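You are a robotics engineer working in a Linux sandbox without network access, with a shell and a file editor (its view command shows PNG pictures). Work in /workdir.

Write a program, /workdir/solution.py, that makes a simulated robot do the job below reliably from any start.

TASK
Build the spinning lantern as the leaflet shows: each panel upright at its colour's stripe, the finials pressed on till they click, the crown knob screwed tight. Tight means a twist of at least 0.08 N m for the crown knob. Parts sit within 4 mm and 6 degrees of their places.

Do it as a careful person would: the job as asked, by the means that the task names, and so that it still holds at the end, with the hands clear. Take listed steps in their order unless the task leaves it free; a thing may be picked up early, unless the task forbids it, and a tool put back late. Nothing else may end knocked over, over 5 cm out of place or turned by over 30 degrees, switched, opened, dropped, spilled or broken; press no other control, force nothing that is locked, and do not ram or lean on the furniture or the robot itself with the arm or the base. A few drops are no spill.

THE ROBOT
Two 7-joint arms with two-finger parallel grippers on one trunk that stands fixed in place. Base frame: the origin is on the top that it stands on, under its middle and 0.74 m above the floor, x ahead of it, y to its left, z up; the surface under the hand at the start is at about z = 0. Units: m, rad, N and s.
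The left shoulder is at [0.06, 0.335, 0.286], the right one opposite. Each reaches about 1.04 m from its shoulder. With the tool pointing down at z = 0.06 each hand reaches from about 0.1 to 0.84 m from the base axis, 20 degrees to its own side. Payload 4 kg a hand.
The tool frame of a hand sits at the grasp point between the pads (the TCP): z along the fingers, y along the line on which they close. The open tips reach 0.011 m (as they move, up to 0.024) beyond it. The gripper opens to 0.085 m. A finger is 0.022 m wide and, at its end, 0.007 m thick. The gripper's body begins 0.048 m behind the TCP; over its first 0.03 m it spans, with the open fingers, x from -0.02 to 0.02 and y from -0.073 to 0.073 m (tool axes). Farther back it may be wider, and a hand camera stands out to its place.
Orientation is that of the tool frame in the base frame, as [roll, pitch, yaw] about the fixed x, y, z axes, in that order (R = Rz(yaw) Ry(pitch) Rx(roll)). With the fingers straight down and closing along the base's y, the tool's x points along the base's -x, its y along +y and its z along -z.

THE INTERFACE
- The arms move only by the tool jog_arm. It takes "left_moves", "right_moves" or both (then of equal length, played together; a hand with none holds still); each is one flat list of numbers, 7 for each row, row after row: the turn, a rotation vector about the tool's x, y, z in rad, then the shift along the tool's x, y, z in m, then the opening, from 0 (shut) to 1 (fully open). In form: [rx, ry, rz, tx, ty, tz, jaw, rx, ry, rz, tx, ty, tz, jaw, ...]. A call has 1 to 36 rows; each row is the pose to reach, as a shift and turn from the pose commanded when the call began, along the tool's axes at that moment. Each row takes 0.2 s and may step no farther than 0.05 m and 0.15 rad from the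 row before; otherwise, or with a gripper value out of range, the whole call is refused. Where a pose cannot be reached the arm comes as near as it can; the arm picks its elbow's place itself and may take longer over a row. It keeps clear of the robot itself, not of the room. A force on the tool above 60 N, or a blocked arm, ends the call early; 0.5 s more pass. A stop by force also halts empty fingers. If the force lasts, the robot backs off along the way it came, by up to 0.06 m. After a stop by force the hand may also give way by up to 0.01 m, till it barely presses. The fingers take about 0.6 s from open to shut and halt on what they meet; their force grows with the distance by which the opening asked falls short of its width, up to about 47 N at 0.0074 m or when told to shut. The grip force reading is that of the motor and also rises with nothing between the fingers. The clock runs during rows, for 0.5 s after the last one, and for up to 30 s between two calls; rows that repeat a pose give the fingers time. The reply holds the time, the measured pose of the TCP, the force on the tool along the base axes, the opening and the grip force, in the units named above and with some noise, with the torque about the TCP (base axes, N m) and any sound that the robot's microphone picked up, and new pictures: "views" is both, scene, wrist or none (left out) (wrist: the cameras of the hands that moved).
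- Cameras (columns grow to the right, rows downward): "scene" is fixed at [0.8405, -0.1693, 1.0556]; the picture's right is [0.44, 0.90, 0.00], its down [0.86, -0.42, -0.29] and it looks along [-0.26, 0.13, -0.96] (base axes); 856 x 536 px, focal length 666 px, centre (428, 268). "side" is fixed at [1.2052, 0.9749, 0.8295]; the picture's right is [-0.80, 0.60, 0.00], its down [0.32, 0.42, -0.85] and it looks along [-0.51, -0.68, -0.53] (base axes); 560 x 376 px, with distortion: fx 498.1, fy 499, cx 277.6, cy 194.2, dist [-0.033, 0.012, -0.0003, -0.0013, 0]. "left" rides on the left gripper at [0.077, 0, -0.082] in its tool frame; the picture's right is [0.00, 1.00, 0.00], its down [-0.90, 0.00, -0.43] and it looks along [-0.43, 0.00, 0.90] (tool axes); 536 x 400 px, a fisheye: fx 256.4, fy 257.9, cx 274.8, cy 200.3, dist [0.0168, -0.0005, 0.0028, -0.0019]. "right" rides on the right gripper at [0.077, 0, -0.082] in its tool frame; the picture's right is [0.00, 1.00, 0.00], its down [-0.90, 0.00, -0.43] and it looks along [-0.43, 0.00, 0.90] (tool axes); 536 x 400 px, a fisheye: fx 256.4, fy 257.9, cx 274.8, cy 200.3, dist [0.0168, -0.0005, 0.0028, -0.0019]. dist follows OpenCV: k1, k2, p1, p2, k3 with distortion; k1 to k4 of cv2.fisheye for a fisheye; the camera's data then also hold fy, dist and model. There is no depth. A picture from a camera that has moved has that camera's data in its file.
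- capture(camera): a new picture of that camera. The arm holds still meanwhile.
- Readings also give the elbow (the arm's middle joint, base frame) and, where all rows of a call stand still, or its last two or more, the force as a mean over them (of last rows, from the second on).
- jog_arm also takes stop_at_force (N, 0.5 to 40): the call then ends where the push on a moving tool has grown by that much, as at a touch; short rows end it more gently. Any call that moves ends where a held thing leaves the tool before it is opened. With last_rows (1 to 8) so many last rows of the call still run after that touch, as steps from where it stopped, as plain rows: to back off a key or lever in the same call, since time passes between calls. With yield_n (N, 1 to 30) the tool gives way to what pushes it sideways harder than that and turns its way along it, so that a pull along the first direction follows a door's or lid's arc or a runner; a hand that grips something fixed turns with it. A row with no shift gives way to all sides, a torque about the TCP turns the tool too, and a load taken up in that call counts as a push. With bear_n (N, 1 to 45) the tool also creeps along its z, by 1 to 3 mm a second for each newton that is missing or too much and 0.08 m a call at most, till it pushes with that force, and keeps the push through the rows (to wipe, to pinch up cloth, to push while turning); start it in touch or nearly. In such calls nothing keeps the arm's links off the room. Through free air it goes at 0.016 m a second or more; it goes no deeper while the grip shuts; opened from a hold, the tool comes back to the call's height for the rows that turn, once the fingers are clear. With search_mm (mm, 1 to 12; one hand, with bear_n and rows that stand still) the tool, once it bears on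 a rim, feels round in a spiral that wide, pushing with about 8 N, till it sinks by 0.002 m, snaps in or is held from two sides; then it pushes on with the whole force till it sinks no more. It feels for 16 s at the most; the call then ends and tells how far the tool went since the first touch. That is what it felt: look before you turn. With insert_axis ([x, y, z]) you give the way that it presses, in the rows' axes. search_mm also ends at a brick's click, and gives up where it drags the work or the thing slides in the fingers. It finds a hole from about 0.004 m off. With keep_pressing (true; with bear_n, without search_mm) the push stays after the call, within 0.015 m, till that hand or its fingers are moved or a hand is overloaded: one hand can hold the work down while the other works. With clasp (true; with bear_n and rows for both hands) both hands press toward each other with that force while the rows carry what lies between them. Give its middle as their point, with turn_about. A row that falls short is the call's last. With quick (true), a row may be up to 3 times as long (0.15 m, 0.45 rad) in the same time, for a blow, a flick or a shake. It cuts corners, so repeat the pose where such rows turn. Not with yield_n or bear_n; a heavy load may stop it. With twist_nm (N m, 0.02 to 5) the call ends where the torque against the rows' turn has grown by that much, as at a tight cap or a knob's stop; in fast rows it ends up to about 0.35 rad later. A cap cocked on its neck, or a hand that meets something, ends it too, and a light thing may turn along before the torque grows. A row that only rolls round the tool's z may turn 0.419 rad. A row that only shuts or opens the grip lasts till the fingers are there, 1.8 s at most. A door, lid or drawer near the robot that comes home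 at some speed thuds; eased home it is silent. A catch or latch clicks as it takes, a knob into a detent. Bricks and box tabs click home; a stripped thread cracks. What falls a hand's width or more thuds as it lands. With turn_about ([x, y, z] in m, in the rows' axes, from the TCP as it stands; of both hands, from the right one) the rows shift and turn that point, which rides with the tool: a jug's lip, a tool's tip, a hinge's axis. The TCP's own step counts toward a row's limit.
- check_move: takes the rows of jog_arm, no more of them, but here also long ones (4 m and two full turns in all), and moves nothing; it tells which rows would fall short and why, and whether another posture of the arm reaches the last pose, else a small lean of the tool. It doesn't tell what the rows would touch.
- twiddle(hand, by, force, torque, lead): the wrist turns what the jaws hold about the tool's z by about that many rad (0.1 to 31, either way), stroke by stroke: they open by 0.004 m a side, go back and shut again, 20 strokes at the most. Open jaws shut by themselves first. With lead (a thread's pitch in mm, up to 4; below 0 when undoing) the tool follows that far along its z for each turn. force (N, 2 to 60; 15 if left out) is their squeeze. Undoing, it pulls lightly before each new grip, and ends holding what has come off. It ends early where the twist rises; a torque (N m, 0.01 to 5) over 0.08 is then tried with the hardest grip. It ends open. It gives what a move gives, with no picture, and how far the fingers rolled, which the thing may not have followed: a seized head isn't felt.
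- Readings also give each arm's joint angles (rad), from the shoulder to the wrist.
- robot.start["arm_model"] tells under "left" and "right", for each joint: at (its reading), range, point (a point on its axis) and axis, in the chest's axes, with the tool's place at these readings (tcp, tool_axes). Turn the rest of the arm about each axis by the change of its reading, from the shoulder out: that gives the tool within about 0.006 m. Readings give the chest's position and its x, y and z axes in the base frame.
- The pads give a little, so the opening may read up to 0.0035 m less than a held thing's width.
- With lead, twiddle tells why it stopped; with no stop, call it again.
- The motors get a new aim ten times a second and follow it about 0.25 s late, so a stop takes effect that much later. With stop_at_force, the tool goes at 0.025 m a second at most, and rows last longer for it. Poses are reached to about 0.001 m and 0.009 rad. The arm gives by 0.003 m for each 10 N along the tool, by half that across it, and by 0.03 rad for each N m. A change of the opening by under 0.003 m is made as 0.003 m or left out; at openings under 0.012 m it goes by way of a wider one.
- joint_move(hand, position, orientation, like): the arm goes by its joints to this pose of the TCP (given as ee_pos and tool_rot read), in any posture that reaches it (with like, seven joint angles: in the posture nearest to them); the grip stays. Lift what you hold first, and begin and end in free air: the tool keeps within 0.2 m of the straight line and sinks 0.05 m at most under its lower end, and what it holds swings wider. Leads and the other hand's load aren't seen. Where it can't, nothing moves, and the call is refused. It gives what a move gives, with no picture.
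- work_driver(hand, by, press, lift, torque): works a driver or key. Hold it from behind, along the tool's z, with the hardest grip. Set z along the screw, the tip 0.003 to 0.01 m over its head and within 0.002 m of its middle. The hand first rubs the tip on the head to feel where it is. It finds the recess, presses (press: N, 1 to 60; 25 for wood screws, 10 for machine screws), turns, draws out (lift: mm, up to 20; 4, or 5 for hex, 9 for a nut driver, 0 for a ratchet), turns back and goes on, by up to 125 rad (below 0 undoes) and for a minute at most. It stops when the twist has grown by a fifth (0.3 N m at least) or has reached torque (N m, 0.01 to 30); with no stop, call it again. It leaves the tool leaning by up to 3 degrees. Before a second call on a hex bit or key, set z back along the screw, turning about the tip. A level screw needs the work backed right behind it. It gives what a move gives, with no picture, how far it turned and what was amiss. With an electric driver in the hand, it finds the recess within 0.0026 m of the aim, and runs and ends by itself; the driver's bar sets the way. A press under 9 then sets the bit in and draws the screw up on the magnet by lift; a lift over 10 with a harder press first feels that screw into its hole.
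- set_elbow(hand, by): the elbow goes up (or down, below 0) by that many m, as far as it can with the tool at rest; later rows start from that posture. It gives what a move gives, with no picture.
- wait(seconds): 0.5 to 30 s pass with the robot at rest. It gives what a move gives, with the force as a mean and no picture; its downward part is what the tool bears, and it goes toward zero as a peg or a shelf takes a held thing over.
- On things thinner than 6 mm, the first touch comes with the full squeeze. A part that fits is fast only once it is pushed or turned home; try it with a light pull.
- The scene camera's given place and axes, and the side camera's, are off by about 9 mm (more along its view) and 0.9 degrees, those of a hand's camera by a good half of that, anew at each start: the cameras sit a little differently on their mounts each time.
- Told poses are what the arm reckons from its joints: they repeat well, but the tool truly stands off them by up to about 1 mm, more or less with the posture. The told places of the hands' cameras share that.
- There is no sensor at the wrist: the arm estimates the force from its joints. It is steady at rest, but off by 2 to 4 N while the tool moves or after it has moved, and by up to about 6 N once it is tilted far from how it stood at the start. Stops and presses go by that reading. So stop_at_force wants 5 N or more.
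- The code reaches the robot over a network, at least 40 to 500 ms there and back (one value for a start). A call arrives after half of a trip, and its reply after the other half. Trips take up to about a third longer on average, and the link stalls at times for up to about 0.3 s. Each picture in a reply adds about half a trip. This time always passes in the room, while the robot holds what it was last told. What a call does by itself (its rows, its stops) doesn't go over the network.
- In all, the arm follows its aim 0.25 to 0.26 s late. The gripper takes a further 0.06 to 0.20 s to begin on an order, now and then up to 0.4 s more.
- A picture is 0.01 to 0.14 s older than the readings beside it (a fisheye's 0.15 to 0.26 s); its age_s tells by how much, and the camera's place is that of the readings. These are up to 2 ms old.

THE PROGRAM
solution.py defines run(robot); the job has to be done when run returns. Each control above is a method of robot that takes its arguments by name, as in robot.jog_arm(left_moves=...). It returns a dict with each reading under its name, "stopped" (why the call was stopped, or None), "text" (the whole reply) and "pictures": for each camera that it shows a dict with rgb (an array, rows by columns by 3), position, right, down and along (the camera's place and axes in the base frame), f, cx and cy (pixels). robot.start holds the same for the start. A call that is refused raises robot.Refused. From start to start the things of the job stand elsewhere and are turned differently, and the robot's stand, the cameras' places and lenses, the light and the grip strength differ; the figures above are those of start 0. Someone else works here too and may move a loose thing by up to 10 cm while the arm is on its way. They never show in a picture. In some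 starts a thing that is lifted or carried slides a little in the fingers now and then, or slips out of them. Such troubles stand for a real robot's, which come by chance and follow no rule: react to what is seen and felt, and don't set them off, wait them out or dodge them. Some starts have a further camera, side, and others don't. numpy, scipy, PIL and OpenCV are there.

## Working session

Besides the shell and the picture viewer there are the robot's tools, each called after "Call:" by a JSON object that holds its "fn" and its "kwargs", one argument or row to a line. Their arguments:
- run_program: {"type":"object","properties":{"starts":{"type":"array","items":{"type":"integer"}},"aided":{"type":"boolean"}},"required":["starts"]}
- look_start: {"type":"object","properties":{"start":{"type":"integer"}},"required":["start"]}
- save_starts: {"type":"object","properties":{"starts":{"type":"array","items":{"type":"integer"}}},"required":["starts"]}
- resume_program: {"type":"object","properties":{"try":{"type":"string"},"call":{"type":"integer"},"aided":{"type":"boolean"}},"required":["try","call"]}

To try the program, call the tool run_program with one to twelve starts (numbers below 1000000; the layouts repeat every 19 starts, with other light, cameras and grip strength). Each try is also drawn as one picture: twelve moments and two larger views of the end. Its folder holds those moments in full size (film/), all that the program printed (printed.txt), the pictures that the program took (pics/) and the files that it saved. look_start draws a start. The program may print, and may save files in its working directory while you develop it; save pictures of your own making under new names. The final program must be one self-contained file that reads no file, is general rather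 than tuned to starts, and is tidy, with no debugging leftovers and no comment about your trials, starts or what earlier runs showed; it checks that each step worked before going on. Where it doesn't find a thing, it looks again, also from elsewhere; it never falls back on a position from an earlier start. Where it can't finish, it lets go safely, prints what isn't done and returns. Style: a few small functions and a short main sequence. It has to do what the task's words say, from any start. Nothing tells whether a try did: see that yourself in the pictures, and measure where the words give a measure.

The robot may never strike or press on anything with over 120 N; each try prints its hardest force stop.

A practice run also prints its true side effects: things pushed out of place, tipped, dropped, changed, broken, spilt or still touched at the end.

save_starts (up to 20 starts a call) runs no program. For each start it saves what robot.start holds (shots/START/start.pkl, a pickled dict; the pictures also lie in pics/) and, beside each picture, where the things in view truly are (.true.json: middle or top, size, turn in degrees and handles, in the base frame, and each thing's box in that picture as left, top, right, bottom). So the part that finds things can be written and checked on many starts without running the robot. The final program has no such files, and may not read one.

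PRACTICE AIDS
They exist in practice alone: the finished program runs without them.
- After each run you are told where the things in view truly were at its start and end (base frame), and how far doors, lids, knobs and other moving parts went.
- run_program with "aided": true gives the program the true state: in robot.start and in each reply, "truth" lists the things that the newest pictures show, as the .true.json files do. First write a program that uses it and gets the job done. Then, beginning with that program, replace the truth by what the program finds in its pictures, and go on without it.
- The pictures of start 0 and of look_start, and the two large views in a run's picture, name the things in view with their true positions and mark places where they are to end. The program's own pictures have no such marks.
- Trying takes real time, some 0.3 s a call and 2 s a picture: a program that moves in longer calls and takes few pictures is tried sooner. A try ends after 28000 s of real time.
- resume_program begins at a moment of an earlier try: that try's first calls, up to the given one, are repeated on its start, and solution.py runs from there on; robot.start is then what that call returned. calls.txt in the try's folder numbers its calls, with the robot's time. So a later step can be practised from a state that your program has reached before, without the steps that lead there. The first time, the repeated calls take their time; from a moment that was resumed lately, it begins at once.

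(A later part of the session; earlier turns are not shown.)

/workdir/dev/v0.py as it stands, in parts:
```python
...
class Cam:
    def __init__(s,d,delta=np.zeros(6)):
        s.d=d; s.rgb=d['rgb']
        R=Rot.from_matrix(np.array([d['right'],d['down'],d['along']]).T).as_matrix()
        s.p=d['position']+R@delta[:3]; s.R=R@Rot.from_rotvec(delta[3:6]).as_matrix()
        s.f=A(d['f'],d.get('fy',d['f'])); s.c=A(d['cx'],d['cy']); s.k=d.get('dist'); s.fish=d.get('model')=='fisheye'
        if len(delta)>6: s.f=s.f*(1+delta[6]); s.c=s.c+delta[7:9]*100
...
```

View /tmp/a.png

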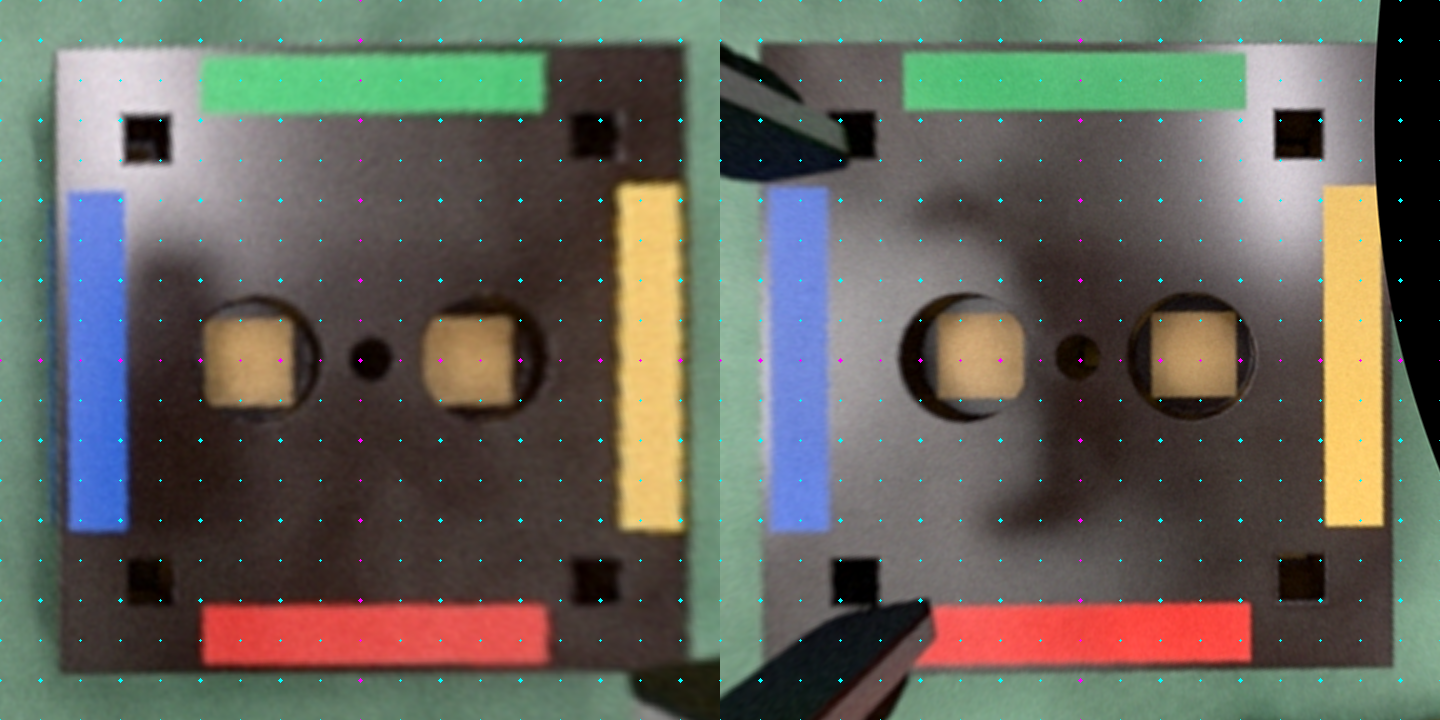

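```bash
mkdir -p /workdir/src; cd /workdir; df -h . | tail -1; cat > src/a_geom.py <<'E'
"""Builds the spinning lantern, step by step as its leaflet shows.

Every part is a few convex solids. Their outlines are fitted to the hand cameras' pictures, which
gives each part's pose where it lies, in the fingers and on the lantern.
"""
import cv2
import numpy as np
from scipy.optimize import least_squares
from scipy.spatial import ConvexHull
from scipy.spatial.transform import Rotation

MM = 0.001
DEG = np.pi / 180
UP = np.array([0.0, 0.0, 1.0])


# ---------------------------------------------------------------- poses (4 x 4 matrices)

def unit(v):
    return v / (np.linalg.norm(v, axis=-1, keepdims=True) + 1e-12)


def shift(x=0.0, y=0.0, z=0.0):
    pose = np.eye(4)
    pose[:3, 3] = x, y, z
    return pose


def turn(x=0.0, y=0.0, z=0.0):
    pose = np.eye(4)
    pose[:3, :3] = Rotation.from_rotvec([x, y, z]).as_matrix()
    return pose


def from_six(six):
    return shift(*six[:3]) @ turn(*six[3:])


def to_six(pose):
    return np.r_[pose[:3, 3], Rotation.from_matrix(pose[:3, :3]).as_rotvec()]


def inv(pose):
    return np.linalg.inv(pose)


def apply(pose, points):
    return np.asarray(points) @ pose[:3, :3].T + pose[:3, 3]


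def yaw_of(pose):
    return np.arctan2(pose[1, 0] - pose[0, 1], pose[0, 0] + pose[1, 1])


def tilt_of(pose):
    return np.arccos(np.clip(pose[2, 2], -1, 1))


def wrap(angle, period=2 * np.pi):
    return (angle + period / 2) % period - period / 2


# ---------------------------------------------------------------- convex solids

class Solid:
    """A convex piece of one tint. Without a tint it only hides what is behind it."""

    def __init__(self, points, tint):
        self.points, self.tint = np.asarray(points, float), tint
        self.planes = np.unique(ConvexHull(self.points).equations.round(7), axis=0)

    def entry(self, eye, rays):
        """How far each ray goes till it enters the solid (infinite if it misses)."""
        speed = rays @ self.planes[:, :3].T
        reach = -(self.planes[:, :3] @ eye + self.planes[:, 3]) / np.where(np.abs(speed) < 1e-9, 1e-9, speed)
        first = np.where(speed <= -1e-9, reach, -np.inf).max(1)
        last = np.where(speed > -1e-9, reach, np.inf).min(1)
        return np.where((first <= last) & (last > 0), first, np.inf)

    def rim(self, eye, spacing):
        """Points on the outline as seen from the eye, with the direction out of it."""
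        rays = self.points - eye
        ahead = unit(rays.mean(0))
        across = np.linalg.svd(ahead[None])[2][1:]
        flat = rays @ across.T / np.maximum(rays @ ahead, 1e-3)[:, None]
        order = cv2.convexHull(flat.astype(np.float32), returnPoints=False).ravel()
        loop = self.points[np.r_[order, order[0]]]
        steps = np.linalg.norm(np.diff(unit(loop - eye), axis=0), axis=1) + 1e-9
        along = np.r_[0, np.cumsum(steps)]
        at = np.linspace(0, along[-1], max(12, int(along[-1] / spacing)), endpoint=False) + 1e-6
        side = np.searchsorted(along, at) - 1
        edge = loop[side + 1] - loop[side]
        points = loop[side] + edge * ((at - along[side]) / steps[side])[:, None]
        out = unit(np.cross(points - eye, edge))
        return points, out * np.sign(-out @ ahead)[:, None]


def block(tint, x, y, z, pose=np.eye(4)):
    """A box between the given limits, in mm."""
    return Solid(apply(pose, np.array(np.meshgrid(x, y, z)).reshape(3, -1).T * MM), tint)


def lathe(tint, *profile, at=(0, 0)):
    """A turned solid from (radius, height) pairs, in mm."""
    ring = np.exp(2j * np.pi * np.arange(32) / 32)
    points = [np.c_[at[0] + r * ring.real, at[1] + r * ring.imag, np.full(32, z)] for r, z in profile]
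    return Solid(np.vstack(points) * MM, tint)


def disc(tint, radius, low, high, at=(0, 0)):
    return lathe(tint, (radius, low), (radius, high), at=at)

E
cat > src/c_vision.py <<'E'

# ---------------------------------------------------------------- pictures

def tint_score(tint, rgb):
    """How much of a tint the colours have; it steps down across an outline of that tint."""
    r, g, b = np.moveaxis(rgb + 12.0, -1, 0)
    if tint == "red":
        return (r - g) / (r + g)
    if tint == "green":
        return (2 * g - r - b) / (2 * g + r + b) * 1.5
    if tint == "blue":
        return (2 * b - r - g) / (2 * b + r + g)
    if tint in ("gold", "yellow"):
        return (g - b) / (g + b)
    if tint == "white":
        return np.minimum(np.minimum(r, g), b) / np.maximum(np.maximum(r, g), b)
    if tint == "bright":
        return np.log(r + g + b) / 2
    return -np.log(r + g + b) / 2


class View:
    """A picture with its camera's pose and lens."""

    def __init__(self, picture, correction=np.eye(4)):
        self.rgb = picture["rgb"].astype(np.float32)
        axes = np.array([picture["right"], picture["down"], picture["along"]]).T
        self.told = shift(*picture["position"]) @ turn(*Rotation.from_matrix(axes).as_rotvec())
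        self.pose = self.told @ correction
        self.focal = np.array([picture["f"], picture.get("fy", picture["f"])])
        self.centre = np.array([picture["cx"], picture["cy"]])
        self.fisheye = picture["dist"] if picture.get("model") == "fisheye" else None
        self.blockers = []

    def project(self, points):
        local = (points - self.pose[:3, 3]) @ self.pose[:3, :3]
        if self.fisheye is None:
            return local[..., :2] / local[..., 2:] * self.focal + self.centre
        off = np.hypot(local[..., 0], local[..., 1]) + 1e-12
        angle = np.arctan2(off, local[..., 2]).clip(0, 1.45)
        bent = angle * np.polyval(np.r_[self.fisheye[::-1], 1], angle ** 2)
        return local[..., :2] * (bent / off)[..., None] * self.focal + self.centre

    def shows(self, pixels, margin=3):
        height, width = self.rgb.shape[:2]
        inside = np.all((pixels > margin) & (pixels < [width - margin, height - margin]), axis=-1)
        if self.fisheye is not None:
            inside &= np.linalg.norm(pixels - self.centre, axis=-1) < 0.49 * width - margin
        return inside

    def colours(self, pixels):
        pixels = pixels.astype(np.float32)
        return cv2.remap(self.rgb, pixels[..., 0], pixels[..., 1], cv2.INTER_CUBIC, borderMode=cv2.BORDER_REPLICATE).clip(0, 255)


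def outline(view, solids, pose):
    """The visible outline of a part: points in its own frame, their tints and their normals in the picture."""
    eye = apply(inv(pose), view.pose[:3, 3])
    pixel = 1 / view.focal[0]
    rims = [(solid, *solid.rim(eye, 2.5 * pixel)) for solid in solids if solid.tint]
    owner = np.concatenate([[solids.index(solid)] * len(points) for solid, points, _ in rims])
    points, out = (np.vstack([rim[k] for rim in rims]) for k in (1, 2))
    tints = np.array([solid.tint or "" for solid in solids])[owner]
    rays, depth = unit(points - eye), np.linalg.norm(points - eye, axis=1)
    inner, outer = rays - 0.3 * pixel * out, rays + 2 * pixel * out
    keep = np.ones(len(points), bool)
    for k, solid in enumerate(solids):
        hidden = solid.entry(eye, inner) < depth - 0.6 * MM
        beside = solid.entry(eye, outer)
        keep &= (owner == k) | ~(hidden | (beside < depth - 2 * MM) | (np.isfinite(beside) & (tints == solid.tint)))
    for others, where in view.blockers:
        local = inv(where) @ pose
        for solid in others:
            for probe in (rays - 2 * pixel * out, outer):
                keep &= solid.entry(apply(local, eye), probe @ local[:3, :3].T) > depth + 2 * MM
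    pixels = view.project(apply(pose, points))
    ahead = view.project(apply(pose, points + 0.1 * MM * np.cross(rays, out))) - pixels
    normals = unit(ahead[:, ::-1] * [1, -1])
    normals *= np.sign(np.sum(normals * (view.project(apply(pose, points + 0.1 * MM * out)) - pixels), 1))[:, None]
    keep &= view.shows(pixels)
    return points[keep], tints[keep], pixels[keep], normals[keep]


def find_edges(view, tints, pixels, normals, reach):
    """For each outline pixel, the offset along its normal to the best edge of its tint, and that edge's weight."""
    offsets = np.arange(-reach - 2.5, reach + 2.75, 0.5)
    line = pixels[:, None] + offsets[:, None] * normals[:, None]
    sideways = normals[:, None, ::-1] * [1, -1]
    colours = sum(view.colours(line + k * sideways) for k in (-1, 0, 1)) / 3
    scores = np.zeros(colours.shape[:2])
    for tint in set(tints):
        scores[tints == tint] = tint_score(tint, colours[tints == tint])
    contrast = scores[:, :-6] - scores[:, 6:]
    step = (colours[:, :-6] - colours[:, 6:])[:, 2:-2]
    rise = colours[:, 2:-4] - colours[:, 4:-2]
    slopes = [np.sum(rise[:, 2 + k:rise.shape[1] - 2 + k] * unit(step), -1) for k in (-1, 0, 1)]
    before, slope, after = slopes
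    peak = (slope >= before) & (slope >= after) & (slope > 1.5)
    weight = np.clip(contrast[:, 2:-2] / 0.12, 0, 1) * np.clip(slope / 8, 0, 1) * peak
    merit = weight * np.sqrt(np.clip(contrast[:, 2:-2], 0, 0.4)) / (1 + (offsets[5:-5] / reach) ** 2)
    best = np.arange(len(pixels)), merit.argmax(1)
    fine = 0.25 * (after - before)[best] / np.maximum((2 * slope - before - after)[best], 1e-6)
    return offsets[5:-5][best[1]] + fine.clip(-0.25, 0.25), weight[best]


class Fit:
    """A fitted pose, and the share of the outline that the pictures bear out."""

    def __init__(self, pose, support, count):
        self.pose, self.support, self.count = pose, support, count


def fit(views, solids, start, slack, reaches=(8, 5, 3, 2, 2), frame=None):
    """Moves a part from its start pose till its outline lies on the pictures' edges.

    slack gives how far it is free to go along and about the axes of frame (by default its own).
    """
    frame = start if frame is None else frame
    slack = np.asarray(slack, float)
    local = inv(frame) @ start

    def pose_at(x):
        return frame @ from_six(x * slack) @ local

    x, found = np.zeros(6), []
    for reach in reaches:
        found = []
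        for view in views:
            points, tints, pixels, normals = outline(view, solids, pose_at(x))
            if len(points):
                offsets, weights = find_edges(view, tints, pixels, normals, reach)
                found.append((view, points, normals, pixels + offsets[:, None] * normals, weights))
        if not found:
            return Fit(start, 0.0, 0)

        def misfit(pose):
            return np.concatenate([np.sum((v.project(apply(pose, p)) - goal) * n, 1) for v, p, n, goal, _ in found])

        weights = np.concatenate([f[4] for f in found])
        errors = misfit(pose_at(x))
        slopes = np.array([misfit(pose_at(x + 0.01 * axis)) - errors for axis in np.eye(6)]).T / 0.01
        step = np.zeros(6)
        for scale in np.geomspace(reach, max(0.15 * reach, 0.4), 6):
            trust = weights / (1 + ((errors + slopes @ step) / scale) ** 2) ** 2 / max(1, 0.25 * reach) ** 2
            step = -np.linalg.solve(slopes.T * trust @ slopes + np.eye(6), slopes.T @ (trust * errors) + x)
        x += step
    support = np.mean(weights / (1 + misfit(pose_at(x)) ** 4))
    return Fit(pose_at(x), float(support), len(weights))

E
cat > dev/dv.py <<'E'
# offline helpers; exec'd after the src parts
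import json,glob,pickle,sys
def load(f):
    d=json.load(open(f[:-4]+'.json')); d={k:(np.array(v) if isinstance(v,list) else v) for k,v in d.items()}
    d['rgb']=cv2.imread(f)[:,:,::-1].copy(); return d
def overlay(view,items,size=420,pad=12,label='',box=None,edges=False):
    outs=[outline(view,s,p) for s,p in items]
    allp=np.vstack([o[2] for o in outs]+([view.project(p[:3,3])[None] for s,p in items] if not sum(len(o[2]) for o in outs) else []))
    lo,hi=(allp.min(0)-pad,allp.max(0)+pad) if box is None else (np.array(box[:2]),np.array(box[2:]))
    c=(lo+hi)/2; sc=size/max(hi-lo)
    M=np.array([[sc,0,size/2-sc*c[0]],[0,sc,size/2-sc*c[1]]])
    im=cv2.warpAffine(view.rgb.astype(np.uint8)[:,:,::-1],M,(size,size),flags=cv2.INTER_CUBIC)
    for o in outs:
        if not len(o[2]): continue
        off,w=find_edges(view,o[1],o[2],o[3],2)
        for p,e,ww in zip(o[2],off,w):
            q=(p*sc+M[:,2]); cv2.circle(im,(int(q[0]*16),int(q[1]*16)),16,(255,255,0) if ww>.4 and abs(e)<1 else (255,0,255),-1,cv2.LINE_AA,4)
    cv2.putText(im,label,(3,14),0,0.45,(0,0,0),3);cv2.putText(im,label,(3,14),0,0.45,(255,255,255),1)
    return im
def grid(ims,cols,f='/tmp/a.png'):
    h=max(i.shape[0] for i in ims);w=max(i.shape[1] for i in ims);rows=(len(ims)+cols-1)//cols
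    G=np.zeros((rows*h,cols*w,3),np.uint8)
    for k,i in enumerate(ims): G[k//cols*h:k//cols*h+i.shape[0],k%cols*w:k%cols*w+i.shape[1]]=i
    cv2.imwrite(f,G)
def plane(view,o,ex,ey,w,h,res,g=0.005):
    u=np.arange(-w,w,res); v=np.arange(h,-h,-res)
    P=o+u[None,:,None]*ex+v[:,None,None]*ey
    im=view.colours(view.project(P)).astype(np.uint8)[:,:,::-1].copy()
    for k in range(-int(w/g),int(w/g)+1):
        for j in range(-int(h/g),int(h/g)+1):
            x,y=int(round((k*g+w)/res)),int(round((h-j*g)/res))
            cv2.circle(im,(x,y),1 if (k%2 or j%2) else 2,(255,255,0) if k and j else (255,0,255),-1)
    return im
def s6(p): 
    s=to_six(p); return '[%.1f %.1f %.1f | %.2f %.2f %.2f]'%(*(s[:3]*1e3),*(s[3:]/DEG))
def A(*a): return np.array(a,float)
np.set_printoptions(precision=3,suppress=True,linewidth=200)
E
cat > /tmp/t1.py <<'E'
for f in ('src/a_geom.py','src/c_vision.py','dev/dv.py'): exec(open('/workdir/'+f).read())
import time
def plinth(L=42.5,a=62,b=76,s=55.5,h=6):
    return [block(t,(a,b),(-L,L),(25.99,26),turn(z=k*np.pi/2)) for k,t in enumerate(('bright','green','blue','red'))]+[block('dark',(s-h,s+h),(s-h,s+h),(25.99,26),turn(z=k*np.pi/2)) for k in range(4)]
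P0=shift(.578,-.002,0)@turn(z=-10*DEG)
ims=[]
for f in ['002_start0/pics/007_left','002_start0/pics/010_left','003_start0/pics/052_left','003_start0/pics/042_left']:
    v=View(load('/workdir/runs/'+f+'.png')); t=time.time()
    r=fit([v],plinth(),P0,[.01,.01,.01,.05,.05,.05])
    print(f,s6(r.pose),r.support,r.count,time.time()-t, s6(inv(v.pose)@P0@inv(r.pose)@v.pose))
    ims.append(overlay(v,[(plinth(),r.pose)],size=600))
    pts,ti,px,n=outline(v,plinth(),r.pose); off,w=find_edges(v,ti,px,n,2)
    rad=np.abs(pts[:,:2]).max(1)*1e3; tan=np.abs(pts[:,:2]).min(1)*1e3
    sc=np.linalg.norm(apply(r.pose,pts)-v.pose[:3,3],axis=1)/256*1e3
    for nm,m in (('in',(abs(rad-62)<.01)&(tan<40)),('out',(abs(rad-76)<.01)&(tan<40)),('end',(abs(tan-42.5)<.01)),('s in',abs(tan-49.5)<.01),('s out',abs(rad-61.5)<.01)):
        m=m&(w>.5); print('   ',nm,m.sum(),'px %.2f sd %.2f mm %.2f'%(np.median(off[m]),np.std(off[m]),np.median((off*sc)[m])),end='')
    print()
grid(ims[1:3],2)
E
python3 /tmp/t1.py
```

```text
/dev/vda        252G  1.5G   80G   2% /
002_start0/pics/007_left [582.6 -2.9 -0.7 | 0.23 -0.43 -9.74] 0.905535478209948 291 0.03587794303894043 [2.5 -1.2 -2.6 | 0.45 -0.28 0.15]
    in 95 px 0.46 sd 0.18 mm 0.58    out 90 px 0.13 sd 0.19 mm 0.17    end 35 px 0.23 sd 0.43 mm 0.29    s in 28 px -0.33 sd 0.30 mm -0.41    s out 27 px -0.01 sd 0.41 mm -0.01
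002_start0/pics/010_left [581.2 -2.3 0.2 | 0.11 -0.47 -9.68] 0.9041661716089014 418 0.040060997009277344 [1.1 -1.0 -1.1 | 0.47 -0.20 0.26]
    in 137 px 0.66 sd 0.23 mm 0.57    out 137 px 0.13 sd 0.14 mm 0.11    end 49 px 0.12 sd 0.29 mm 0.10    s in 40 px -0.39 sd 0.42 mm -0.38    s out 41 px -0.21 sd 0.42 mm -0.17
003_start0/pics/052_left [577.3 -1.2 0.3 | 0.20 0.35 -9.62] 0.8578207244385029 643 0.05041670799255371 [0.5 0.1 0.2 | 0.33 0.05 0.44]
    in 219 px 0.65 sd 0.33 mm 0.33    out 199 px 0.19 sd 0.21 mm 0.10    end 57 px 0.14 sd 0.28 mm 0.08    s in 63 px -0.08 sd 0.60 mm -0.04    s out 56 px -0.10 sd 0.53 mm -0.05
003_start0/pics/042_left [582.0 -4.4 -0.4 | -0.04 -0.73 -9.63] 0.8980441678846385 298 0.032430171966552734 [2.6 1.0 -1.6 | 0.72 -0.07 0.38]
    in 98 px 0.50 sd 0.28 mm 0.61    out 98 px 0.11 sd 0.34 mm 0.14    end 32 px 0.20 sd 0.31 mm 0.21    s in 29 px -0.38 sd 0.48 mm -0.46    s out 29 px -0.13 sd 0.55 mm -0.17
```

View /tmp/a.png

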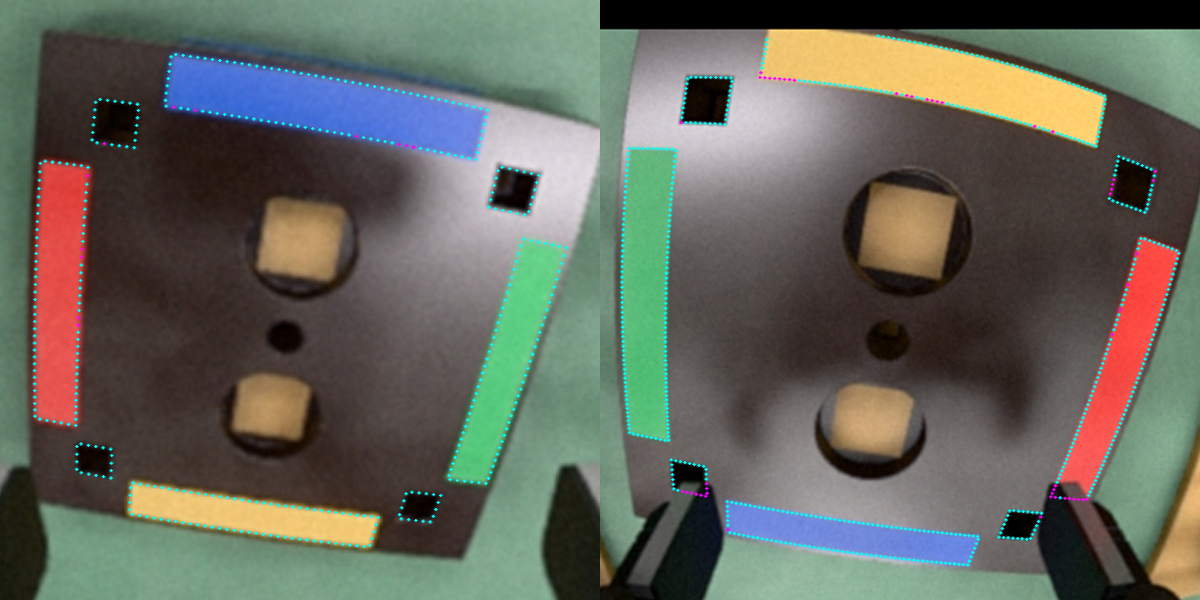

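```bash
cd /workdir; cat > src/d_arm.py <<'E'

# ---------------------------------------------------------------- arms

WIDEST = 0.085
DOWN = turn(y=np.pi)
MOUNT = shift(0.077, 0, -0.0815) @ turn(y=-25.5 * DEG) @ turn(z=np.pi / 2)


def hand_pose(position, yaw, pitch=0.0):
    """The fingers down, the camera at yaw 0 on the robot's side; pitch swings the wrist away from the camera's side."""
    return shift(*position) @ turn(z=yaw) @ turn(y=pitch) @ DOWN


def hand_yaw(pose):
    return yaw_of(pose @ DOWN)


class Arm:
    """One arm with its gripper and camera."""

    def __init__(self, robot, name):
        self.robot, self.name = robot, name
        self.side = 1 if name == "left" else -1
        self.shoulder = np.array([0.06, 0.335 * self.side, 0.286])
        self.correction = np.eye(4)
        self.read(robot.start)
        self.aim, self.opening = self.pose, WIDEST

    def read(self, reply):
        self.reply = reply
        axes = Rotation.from_euler("xyz", reply[self.name + "_tool_rot"])
        self.pose = shift(*reply[self.name + "_ee_pos"]) @ turn(*axes.as_rotvec())
        self.gap = reply[self.name + "_finger_gap"]
        self.force = np.array(reply[self.name + "_ft_force"])

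    def bearing(self, pose):
        return np.arctan2(*(pose[:3, 3] - self.shoulder)[1::-1])

    def twist(self, pose):
        """How far the wrist is from the middle of its travel at this pose."""
        return wrap(hand_yaw(pose) - self.bearing(pose) - np.pi)

    def play(self, poses, **options):
        """Runs through the poses; tells why it stopped early, if it did."""
        rows = [np.r_[to_six(inv(self.aim) @ pose)[[3, 4, 5, 0, 1, 2]], self.opening / WIDEST] for pose in poses]
        self.read(self.robot.jog_arm(**{self.name + "_moves": np.concatenate(rows).tolist()}, **options))
        self.aim = self.pose if self.reply["stopped"] or "bear_n" in options else poses[-1]
        return self.reply["stopped"]

    def path(self, start, goal, step):
        """Poses along a straight line, with the wrist turning the way that stays within its travel."""
        yaw = self.twist(goal) - self.twist(start) + self.bearing(goal) - self.bearing(start)
        lean = to_six(inv(start) @ turn(z=-yaw) @ goal)[3:]
        line = goal[:3, 3] - start[:3, 3]
        count = int(max(np.linalg.norm(line) / step, (abs(yaw) + np.linalg.norm(lean)) / 0.145)) + 1
        poses = []
        for part in np.arange(1, count + 1) / count:
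            poses.append(turn(z=yaw * part) @ start @ turn(*lean * part))
            poses[-1][:3, 3] = start[:3, 3] + line * part
        return poses

    def move(self, *goals, step=0.045, **options):
        poses = [self.aim]
        for goal in goals:
            poses += self.path(poses[-1], goal, step)
        for first in range(1, len(poses), 20):
            if self.play(poses[first:first + 20], **options):
                break
        return self.reply["stopped"]

    def grip(self, opening):
        self.opening = float(np.clip(opening, 0, WIDEST))
        self.play([self.aim])

    def snap(self):
        return View(self.robot.capture(camera=self.name)["pictures"][self.name], self.correction)

E
python3 - <<'E'
import re
s=open('/workdir/src/c_vision.py').read()
old=s[s.index("    step = (colours[:, :-6]"):s.index("    merit =")]
new='''    light = 255 * (colours / 255) ** GAMMA
    step = unit(light[:, :-6] - light[:, 6:])[:, 2:-2]
    rise = light[:, 2:-4] - light[:, 4:-2]
    before, slope, after = (np.sum(rise[:, 2 + k:rise.shape[1] - 2 + k] * step, -1) for k in (-1, 0, 1))
    sharp = np.linalg.norm(colours[:, 4:-6] - colours[:, 6:-4], axis=-1)
    peak = (slope >= before) & (slope >= after) & (slope > 0)
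    weight = np.clip(contrast[:, 2:-2] / 0.12, 0, 1) * np.clip(sharp / 8, 0, 1) * peak
'''
s=s.replace(old,new).replace("def tint_score","GAMMA = 2.2\n\n\ndef tint_score")
open('/workdir/src/c_vision.py','w').write(s)
E
python3 /tmp/t1.py
cat > dev/dbg.py <<'E'

import pickle, time
def A(*a): return np.array(a,float)
def s6(p): 
    s=to_six(p); return '[%.1f %.1f %.1f | %.2f %.2f %.2f]'%(*(s[:3]*1e3),*(s[3:]/DEG))
np.set_printoptions(precision=4,suppress=True,linewidth=200)
SHOTS=[]
def shot(H,label):
    pic=H.robot.capture(camera=H.name)['pictures'][H.name]
    SHOTS.append(dict(label=label,pic=pic,pose=H.pose,gap=H.gap,hand=H.name,q=H.reply[H.name+'_joint angles']))
    pickle.dump(SHOTS,open('shots.pkl','wb'))
def st(H,label=''):
    print(H.name[0],label,'t',H.reply['time'],'p',H.pose[:3,3],'err',s6(inv(H.aim)@H.pose),'gap',H.gap,H.reply[H.name+'_gripper_force'],'F',H.force,'q7',H.reply[H.name+'_joint angles'][6],H.reply['stopped'] or '',H.reply.get('sound',''))
E
cat src/a_geom.py src/c_vision.py src/d_arm.py dev/dbg.py > solution.py; cat >> solution.py <<'E'
def run(robot):
    L=Arm(robot,'left');R=Arm(robot,'right')
    C=A(.578,-.002,0)
    def over(H,yaw,z,back):
        return hand_pose(C+A(0,0,z),yaw*DEG)@shift(x=-back)
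    parkL=hand_pose((.45,.42,.3),100*DEG); parkR=hand_pose((.45,-.38,.3),-100*DEG)
    L.move(parkL); st(L)
    for H,park in ((R,parkR),(L,parkL)):
        for yaw,z,back in ((20,.25,0),(90,.2,.03),(180,.2,.03),(260,.2,.03),(180,.09,.04)):
            H.move(over(H,H.side*yaw,z,back)); st(H,'cal'); shot(H,'cal')
        if H is R:
            for d in ((.001,0,0),(0,.001,0),(-.0005,0,0),(0,-.0005,0),(0,0,-.01),(0,0,-.01),(0.0003,0,0),(0,0,.02)):
                p0=H.pose; H.move(shift(*d)@H.aim); st(H,str(d)+str((H.pose-p0)[:3,3]*1e3))
        H.move(over(H,H.side*180,.25,0),park); st(H,'park')
        shot(H,'fingers'); H.grip(.03); st(H); shot(H,'fingers'); H.grip(0); st(H); shot(H,'fingers'); H.grip(.04)
    R.grip(.085)
    obs=shift(.5,-.06,.24)@turn(x=90*DEG)@turn(z=-90*DEG)@DOWN
    R.move(obs); st(R,'obs')
    for name,p,yaw,z2 in (('spindle',(.534,.159,.125),179,.36),('post',(.586,.157,.135),179,.37),('finial',(.641,.216,.034),179,.32),('roof',(.482,.391,.04),127,.32)):
        L.opening=.04 if name!='roof' else .045
        top=hand_pose((p[0],p[1],.25),yaw*DEG); g=hand_pose(p,yaw*DEG)
        if name=='finial': top=hand_pose((p[0],p[1],.25),270*DEG); g=hand_pose(p,270*DEG)
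        L.move(top,shift(z=.04)@g); L.move(g,stop_at_force=8); st(L,name); shot(L,name+' open')
        L.grip(0); st(L,'grip'); print(L.reply['text'][-300:]); shot(L,name+' gripped')
        L.move(shift(z=.03)@g,step=.01); st(L,'lift')
        show=hand_pose((.5,.0 if name!='roof' else .06,z2),270*DEG)
        L.move(shift(z=.1)@top,shift(y=.1)@show,show); st(L,'show'); shot(R,name+' side'); shot(L,name+' held')
        L.move(shift(y=.1)@show,shift(z=.1)@top,shift(z=.04)@g); L.move(g,stop_at_force=8); st(L,'back'); L.grip(.04); L.move(top)
    robot.capture(camera='side')
E
```

```text
002_start0/pics/007_left [582.9 -2.8 -1.2 | -0.02 -0.39 -9.76] 0.9244277122220201 291 0.032964229583740234 [1.1 -1.5 -3.2 | 0.39 -0.06 0.24]
    in 92 px 0.01 sd 0.14 mm 0.01    out 90 px -0.04 sd 0.16 mm -0.05    end 33 px 0.04 sd 0.25 mm 0.06    s in 29 px 0.10 sd 0.39 mm 0.14    s out 27 px 0.46 sd 0.41 mm 0.61
002_start0/pics/010_left [581.5 -2.3 -0.3 | -0.05 -0.45 -9.67] 0.9415279605745875 418 0.03652310371398926 [0.5 -1.1 -1.7 | 0.45 -0.06 0.34]
    in 135 px 0.04 sd 0.15 mm 0.04    out 136 px 0.02 sd 0.16 mm 0.02    end 47 px 0.11 sd 0.20 mm 0.09    s in 40 px 0.14 sd 0.51 mm 0.13    s out 41 px 0.49 sd 0.52 mm 0.41
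003_start0/pics/052_left [577.2 -1.1 0.1 | 0.02 0.55 -9.64] 0.9082595880532633 642 0.05411815643310547 [1.0 0.6 0.0 | 0.55 -0.09 0.36]
    in 218 px 0.18 sd 0.18 mm 0.10    out 199 px 0.11 sd 0.12 mm 0.06    end 59 px 0.19 sd 0.18 mm 0.10    s in 63 px 0.41 sd 0.74 mm 0.25    s out 56 px 0.42 sd 0.57 mm 0.23
003_start0/pics/042_left [582.4 -5.0 -1.1 | -0.22 -0.66 -9.66] 0.9439124627571084 297 0.03426980972290039 [2.4 0.7 -3.0 | 0.63 0.10 0.43]
    in 98 px 0.02 sd 0.13 mm 0.02    out 97 px -0.01 sd 0.31 mm -0.01    end 32 px 0.00 sd 0.32 mm 0.00    s in 29 px -0.16 sd 0.49 mm -0.19    s out 29 px 0.43 sd 0.69 mm 0.53
```

Call:
{"fn": "run_program", "kwargs": {
  "starts": [0]
}}

```text
start 0: the program ran to its end; ended at 166 s after 101 calls; force stops 0; side effects: none; picture: runs/004_start0/film.png
truly, at the start (base frame, m): lantern plinth middle [0.578, -0.002, 0.013], turned -10.0 degrees; battery tea light middle [0.665, -0.22, 0.019], turned 90.0 degrees; battery tea light middle [0.707, -0.144, 0.015], turned 28.0 degrees; lantern spindle middle [0.534, 0.159, 0.068], turned 89.0 degrees; picture drum middle [0.588, -0.147, 0.028], turned -58.0 degrees; vane wheel middle [0.487, -0.19, 0.018], turned 90.0 degrees; grooved post middle [0.638, 0.156, 0.082], turned 89.0 degrees; grooved post middle [0.586, 0.157, 0.082], turned 89.0 degrees; grooved post middle [0.482, 0.16, 0.082], turned 89.0 degrees; grooved post middle [0.43, 0.161, 0.082], turned 89.0 degrees; red lantern panel middle [0.65, -0.325, 0.061], turned 90.0 degrees; yellow lantern panel middle [0.592, -0.325, 0.061], turned 90.0 degrees; green lantern panel middle [0.534, -0.325, 0.061], turned 90.0 degrees; blue lantern panel middle [0.476, -0.325, 0.061], turned 90.0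 degrees; roof frame middle [0.482, 0.391, 0.023], turned -143.0 degrees; corner finial middle [0.641, 0.216, 0.019], turned 89.0 degrees
truly, at the end (base frame, m): lantern plinth middle [0.578, -0.002, 0.013], turned -10.0 degrees; battery tea light middle [0.665, -0.22, 0.019], turned 90.0 degrees; battery tea light middle [0.707, -0.144, 0.015], turned 28.0 degrees; lantern spindle middle [0.534, 0.159, 0.068], turned 89.0 degrees; picture drum middle [0.588, -0.147, 0.028], turned -58.0 degrees; vane wheel middle [0.487, -0.19, 0.018], turned 90.0 degrees; grooved post middle [0.638, 0.156, 0.082], turned 88.0 degrees; grooved post middle [0.586, 0.157, 0.082], turned 89.0 degrees; grooved post middle [0.482, 0.16, 0.082], turned 89.0 degrees; grooved post middle [0.43, 0.161, 0.082], turned 89.0 degrees; red lantern panel middle [0.65, -0.325, 0.061], turned 90.0 degrees; yellow lantern panel middle [0.592, -0.325, 0.061], turned 90.0 degrees; green lantern panel middle [0.534, -0.325, 0.061], turned 90.0 degrees; blue lantern panel middle [0.476, -0.325, 0.061], turned 90.0 degrees; roof frame middle [0.481, 0.389, 0.023], turned -142.0 degrees; corner finial middle [0.638, 0.216, 0.019], turned 95.0 degrees
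 0.1567 0.1664] err [0.1 0.3 -1.4 | 0.03 0.11 -0.08] gap 0.018 46.4 F [ 2.6 -2.2 -1.5] q7 -0.372  
l show t 99.5 p [ 0.4999 -0.0008  0.3705] err [-0.8 -0.1 -0.5 | -0.09 -0.11 0.27] gap 0.018 46.7 F [ 1.7 -0.1 -1.1] q7 -2.169  
l back t 106.6 p [0.5861 0.1569 0.1363] err [0.1 0.1 -1.3 | -0.09 0.00 -0.08] gap 0.018 46.6 F [ 1.6 -1.   0.6] q7 -0.387  
l finial t 115.0 p [0.6427 0.2155 0.0536] err [0.0 0.0 0.0 | -0.00 -0.00 -0.00] gap 0.0399 0.0 F [ 4.2 -1.4 -0.4] q7 -1.644 stopped in row 1 (left hand): the force on the tool changed by as much as was asked; the commanded pose now lies on the row's line, as far along as the tool got 
l grip t 116.4 p [0.6416 0.2159 0.0538] err [0.4 -1.1 -0.2 | 0.17 -0.00 -0.00] gap 0.0 37.4 F [ 1.4 -2.2 -0.2] q7 -1.644  
76, 1.927, -0.326, 0.635, 1.794]
right_elbow: [0.273, -0.634, 0.4842]
left joints allow a turn about the tool's z of: [5.411, -1.92]
chest position: [0.0002, -0.0, 0.2857]
chest axes: [[1.0, 0.0, 0.0], [0.0, 1.0, 0.0], [0.0, 0.0, 1.0]]
hardest press of base, trunk or arm so far: 55 N
stops so far: 1
l lift t 117.8 p [0.6403 0.2163 0.0641] err [0.3 -0.7 -0.1 | 0.09 -0.11 0.10] gap 0.0 37.4 F [ 1.9  0.  -3. ] q7 -1.648  
l show t 122.3 p [ 0.501  -0.0006  0.3193] err [-0.6 1.0 0.7 | 0.21 0.17 -0.01] gap 0.0 37.1 F [ 0.5 -1.7 -0.9] q7 -2.145  
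l back t 128.5 p [0.6406 0.2172 0.0539] err [0.0 -0.0 0.0 | -0.00 -0.00 0.00] gap 0.0 37.6 F [ 1.8 -1.   1.8] q7 -1.644 stopped in row 1 (left hand): the force on the tool changed by as much as was asked; the commanded pose now lies on the row's line, as far along as the tool got 
l roof t 140.3 p [0.4809 0.3899 0.0393] err [0.2 1.5 0.7 | 0.09 -0.23 -0.17] gap 0.0447 0.0 F [ 1.3  0.1 -0.3] q7 0.808  
l grip t 142.4 p [0.4807 0.3899 0.0393] err [0.1 1.7 0.7 | 0.09 -0.23 -0.17] gap 0.024 46.9 F [ 1.3  0.2 -0.6] q7 0.808  
6, 1.927, -0.326, 0.635, 1.792]
right_elbow: [0.273, -0.634, 0.4842]
left joints allow a turn about the tool's z of: [2.967, -5.236]
chest position: [0.0002, -0.0, 0.2857]
chest axes: [[1.0, 0.0, 0.0], [0.0, 1.0, 0.0], [0.0, 0.0, 1.0]]
hardest press of base, trunk or arm so far: 55 N
stops so far: 1
l lift t 144.2 p [0.4811 0.3901 0.0699] err [0.2 1.3 0.1 | 0.09 -0.23 -0.29] gap 0.024 46.8 F [ 1.7 -1.2 -2.3] q7 0.829  
l show t 152.0 p [0.5    0.0592 0.3198] err [-0.8 0.0 0.2 | 0.03 0.11 -0.18] gap 0.024 46.8 F [ 2.7 -2.1 -0.6] q7 -2.126  
l back t 162.3 p [0.4808 0.3894 0.0394] err [0.6 1.9 0.6 | 0.02 -0.11 -0.29] gap 0.024 46.7 F [ 1.3 -0.7 -1.5] q7 0.81
```

```bash
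cd /workdir; cut -c1-210 runs/004_start0/printed.txt | grep -v "^right_\|^chest\|^left_\|joints allow"; ls runs/004_start0
```

```text
l  t 3.4 p [0.4494 0.4202 0.3002] err [-0.3 0.6 -0.2 | -0.21 -0.11 -0.07] gap 0.0852 0.1 F [ 0.8 -0.9 -1.1] q7 1.569  
r cal t 5.4 p [ 0.5773 -0.0018  0.2488] err [0.7 -0.1 1.2 | 0.21 0.00 0.09] gap 0.0852 0.0 F [-0.2 -1.   0.7] q7 1.963  
r cal t 8.2 p [ 0.5778 -0.0317  0.2   ] err [0.3 -0.2 0.0 | 0.03 0.06 0.22] gap 0.0852 0.2 F [1.  0.4 1.2] q7 0.845  
r cal t 11.4 p [ 0.5471 -0.0019  0.1998] err [-0.9 -0.1 0.2 | 0.03 -0.29 0.40] gap 0.0852 0.0 F [ 2.  -0.1  0.6] q7 -0.649  
r cal t 14.4 p [0.5728 0.0268 0.1997] err [0.7 0.1 0.3 | -0.09 -0.11 -0.13] gap 0.0852 0.0 F [-1.4 -0.1  0. ] q7 -1.918  
r cal t 17.4 p [ 0.5379 -0.0027  0.0897] err [-0.1 0.7 0.3 | 0.03 -0.17 0.11] gap 0.0852 0.1 F [1.1 0.  0.8] q7 -0.674  
r (0.001, 0, 0)[0.7 0.  0.4] t 18.5 p [ 0.5386 -0.0027  0.0901] err [-0.4 0.7 -0.1 | 0.03 -0.23 0.29] gap 0.0852 0.1 F [ 0.9 -0.2  0.6] q7 -0.674  
r (0, 0.001, 0)[ 0.6  1.2 -0.5] t 19.4 p [ 0.5392 -0.0015  0.0896] err [0.2 0.5 0.4 | 0.03 -0.23 0.29] gap 0.0852 0.0 F [0.5 0.1 0.2] q7 -0.675  
r (-0.0005, 0, 0)[-1.2  0.3  0. ] t 20.3 p [ 0.538  -0.0012  0.0896] err [-0.5 0.2 0.4 | 0.03 -0.23 0.29] gap 0.0852 0.0 F [ 0.9 -0.2  0.2] q7 -0.677  
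r (0, -0.0005, 0)[ 0.1 -0.1  0.1] t 21.2 p [ 0.5381 -0.0013  0.0897] err [-0.4 -0.2 0.3 | 0.03 -0.23 0.29] gap 0.0852 0.1 F [1.  0.  0.1] q7 -0.675  
r (0, 0, -0.01)[ 0.7 -0.9 -9.8] t 22.1 p [ 0.5388 -0.0022  0.0799] err [0.3 0.7 0.1 | 0.03 -0.23 0.29] gap 0.0852 0.0 F [ 0.3 -0.2  1.1] q7 -0.675  
r (0, 0, -0.01)[ -0.6   0.6 -10. ] t 22.9 p [ 0.5382 -0.0016  0.0699] err [-0.3 0.1 0.1 | 0.03 -0.34 0.29] gap 0.0852 0.0 F [1.8 0.1 0.2] q7 -0.691  
r (0.0003, 0, 0)[ 0.7 -0.7  0.4] t 23.8 p [ 0.5389 -0.0023  0.0703] err [0.1 0.8 -0.3 | 0.03 -0.23 0.29] gap 0.0852 0.0 F [ 1.9  0.  -0.7] q7 -0.689  
r (0, 0, 0.02)[-0.7  0.1 19.4] t 24.7 p [ 0.5382 -0.0022  0.0897] err [-0.6 0.7 0.3 | 0.03 -0.23 0.29] gap 0.0852 0.1 F [ 1.6 -0.7  0.7] q7 -0.686  
r park t 28.4 p [ 0.4495 -0.3802  0.3003] err [-0.3 -0.5 -0.3 | 0.09 0.00 0.02] gap 0.0852 0.0 F [-0.6  1.8  0.6] q7 1.248  
r  t 30.1 p [ 0.4498 -0.38    0.3001] err [-0.0 -0.2 -0.1 | 0.21 -0.11 0.07] gap 0.0303 0.0 F [-0.6  1.7  0.4] q7 1.244  
r  t 31.7 p [ 0.4498 -0.38    0.3001] err [-0.0 -0.2 -0.1 | 0.21 -0.11 0.07] gap 0.0 37.5 F [-0.6  1.8  0.4] q7 1.244  
l cal t 36.0 p [ 0.5782 -0.0025  0.2497] err [-0.0 -0.5 0.3 | -0.38 0.11 -0.03] gap 0.0852 0.1 F [0.6 0.2 0.3] q7 2.032  
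l cal t 38.7 p [0.5783 0.0284 0.2005] err [-0.4 -0.3 -0.5 | -0.09 -0.11 -0.10] gap 0.0852 0.1 F [ 2.8 -0.3 -0.9] q7 0.92  
l cal t 41.9 p [ 0.548  -0.0017  0.1999] err [0.0 -0.3 0.1 | -0.21 -0.11 -0.06] gap 0.0852 0.0 F [1.6 0.3 0.4] q7 -0.564  
l cal t 44.8 p [ 0.5726 -0.0312  0.1998] err [0.3 -0.2 0.2 | -0.03 0.17 -0.04] gap 0.0852 0.1 F [3.6 0.3 1.8] q7 -1.862  
l cal t 47.8 p [ 0.5372 -0.0019  0.0897] err [-0.8 -0.1 0.3 | 0.21 -0.17 0.00] gap 0.0852 0.1 F [ 1.6 -1.8  0. ] q7 -0.585  
l park t 52.4 p [0.4504 0.4195 0.3001] err [0.6 -0.3 -0.1 | 0.09 0.11 -0.02] gap 0.0852 0.0 F [ 3.  -1.6 -0.9] q7 1.358  
l  t 54.0 p [0.4504 0.4195 0.3001] err [0.6 -0.3 -0.1 | 0.09 0.11 -0.02] gap 0.03 0.1 F [ 3.  -1.4 -1. ] q7 1.358  
l  t 55.7 p [0.4504 0.4195 0.3001] err [0.6 -0.3 -0.1 | 0.09 0.11 -0.02] gap 0.0 36.7 F [ 3.  -1.4 -1. ] q7 1.358  
r obs t 62.3 p [ 0.4767 -0.1262  0.2542] err [0.0 0.0 -0.0 | 0.00 0.00 0.00] gap 0.0852 0.0 F [ 0.2 -1.8  2.1] q7 1.794 stopped in row 12 (right hand): the arm was blocked (forearm on something outside); the co
l spindle t 68.4 p [0.5343 0.1592 0.1258] err [0.3 -0.2 -0.8 | -0.21 0.11 0.03] gap 0.0399 0.1 F [ 3.6 -1.9  0.2] q7 -0.421  
l grip t 70.2 p [0.5344 0.1591 0.1259] err [0.4 -0.1 -0.9 | -0.21 0.11 0.03] gap 0.0048 43.0 F [ 3.6 -2.1  0.4] q7 -0.421  
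6, 1.927, -0.326, 0.635, 1.794]
hardest press of base, trunk or arm so far: 55 N
stops so far: 1
l lift t 72.0 p [0.5343 0.1594 0.1561] err [0.3 -0.4 -1.1 | -0.21 0.11 0.03] gap 0.0048 42.6 F [ 3.6 -1.4 -0.4] q7 -0.414  
l show t 76.5 p [0.4994 0.0001 0.3608] err [0.1 -0.6 -0.8 | -0.21 -0.00 0.10] gap 0.0048 43.3 F [ 1.5 -0.2 -2.7] q7 -2.168  
l back t 83.8 p [0.5342 0.1588 0.126 ] err [0.2 0.2 -1.0 | 0.03 0.11 -0.08] gap 0.0048 43.9 F [ 3.3 -0.5 -0.4] q7 -0.424  
l post t 91.5 p [0.5867 0.1568 0.1363] err [0.7 0.2 -1.3 | 0.03 0.11 -0.08] gap 0.0399 0.0 F [ 2.6 -1.4 -0.3] q7 -0.377  
l grip t 93.0 p [0.5867 0.1568 0.1363] err [0.7 0.2 -1.3 | 0.03 0.11 -0.08] gap 0.018 47.0 F [ 2.7 -1.4 -0.4] q7 -0.377  
6, 1.927, -0.326, 0.635, 1.794]
hardest press of base, trunk or arm so far: 55 N
stops so far: 1
l lift t 94.8 p [0.5861 0.1567 0.1664] err [0.1 0.3 -1.4 | 0.03 0.11 -0.08] gap 0.018 46.4 F [ 2.6 -2.2 -1.5] q7 -0.372  
l show t 99.5 p [ 0.4999 -0.0008  0.3705] err [-0.8 -0.1 -0.5 | -0.09 -0.11 0.27] gap 0.018 46.7 F [ 1.7 -0.1 -1.1] q7 -2.169  
l back t 106.6 p [0.5861 0.1569 0.1363] err [0.1 0.1 -1.3 | -0.09 0.00 -0.08] gap 0.018 46.6 F [ 1.6 -1.   0.6] q7 -0.387  
l finial t 115.0 p [0.6427 0.2155 0.0536] err [0.0 0.0 0.0 | -0.00 -0.00 -0.00] gap 0.0399 0.0 F [ 4.2 -1.4 -0.4] q7 -1.644 stopped in row 1 (left hand): the force on the tool changed by as much as was asked; t
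l grip t 116.4 p [0.6416 0.2159 0.0538] err [0.4 -1.1 -0.2 | 0.17 -0.00 -0.00] gap 0.0 37.4 F [ 1.4 -2.2 -0.2] q7 -1.644  
76, 1.927, -0.326, 0.635, 1.794]
hardest press of base, trunk or arm so far: 55 N
stops so far: 1
l lift t 117.8 p [0.6403 0.2163 0.0641] err [0.3 -0.7 -0.1 | 0.09 -0.11 0.10] gap 0.0 37.4 F [ 1.9  0.  -3. ] q7 -1.648  
l show t 122.3 p [ 0.501  -0.0006  0.3193] err [-0.6 1.0 0.7 | 0.21 0.17 -0.01] gap 0.0 37.1 F [ 0.5 -1.7 -0.9] q7 -2.145  
l back t 128.5 p [0.6406 0.2172 0.0539] err [0.0 -0.0 0.0 | -0.00 -0.00 0.00] gap 0.0 37.6 F [ 1.8 -1.   1.8] q7 -1.644 stopped in row 1 (left hand): the force on the tool changed by as much as was asked; the c
l roof t 140.3 p [0.4809 0.3899 0.0393] err [0.2 1.5 0.7 | 0.09 -0.23 -0.17] gap 0.0447 0.0 F [ 1.3  0.1 -0.3] q7 0.808  
l grip t 142.4 p [0.4807 0.3899 0.0393] err [0.1 1.7 0.7 | 0.09 -0.23 -0.17] gap 0.024 46.9 F [ 1.3  0.2 -0.6] q7 0.808  
6, 1.927, -0.326, 0.635, 1.792]
hardest press of base, trunk or arm so far: 55 N
stops so far: 1
l lift t 144.2 p [0.4811 0.3901 0.0699] err [0.2 1.3 0.1 | 0.09 -0.23 -0.29] gap 0.024 46.8 F [ 1.7 -1.2 -2.3] q7 0.829  
l show t 152.0 p [0.5    0.0592 0.3198] err [-0.8 0.0 0.2 | 0.03 0.11 -0.18] gap 0.024 46.8 F [ 2.7 -2.1 -0.6] q7 -2.126  
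l back t 162.3 p [0.4808 0.3894 0.0394] err [0.6 1.9 0.6 | 0.02 -0.11 -0.29] gap 0.024 46.7 F [ 1.3 -0.7 -1.5] q7 0.81  
calls.txt
film
film.png
pics
printed.txt
shots.pkl
solution.py
```

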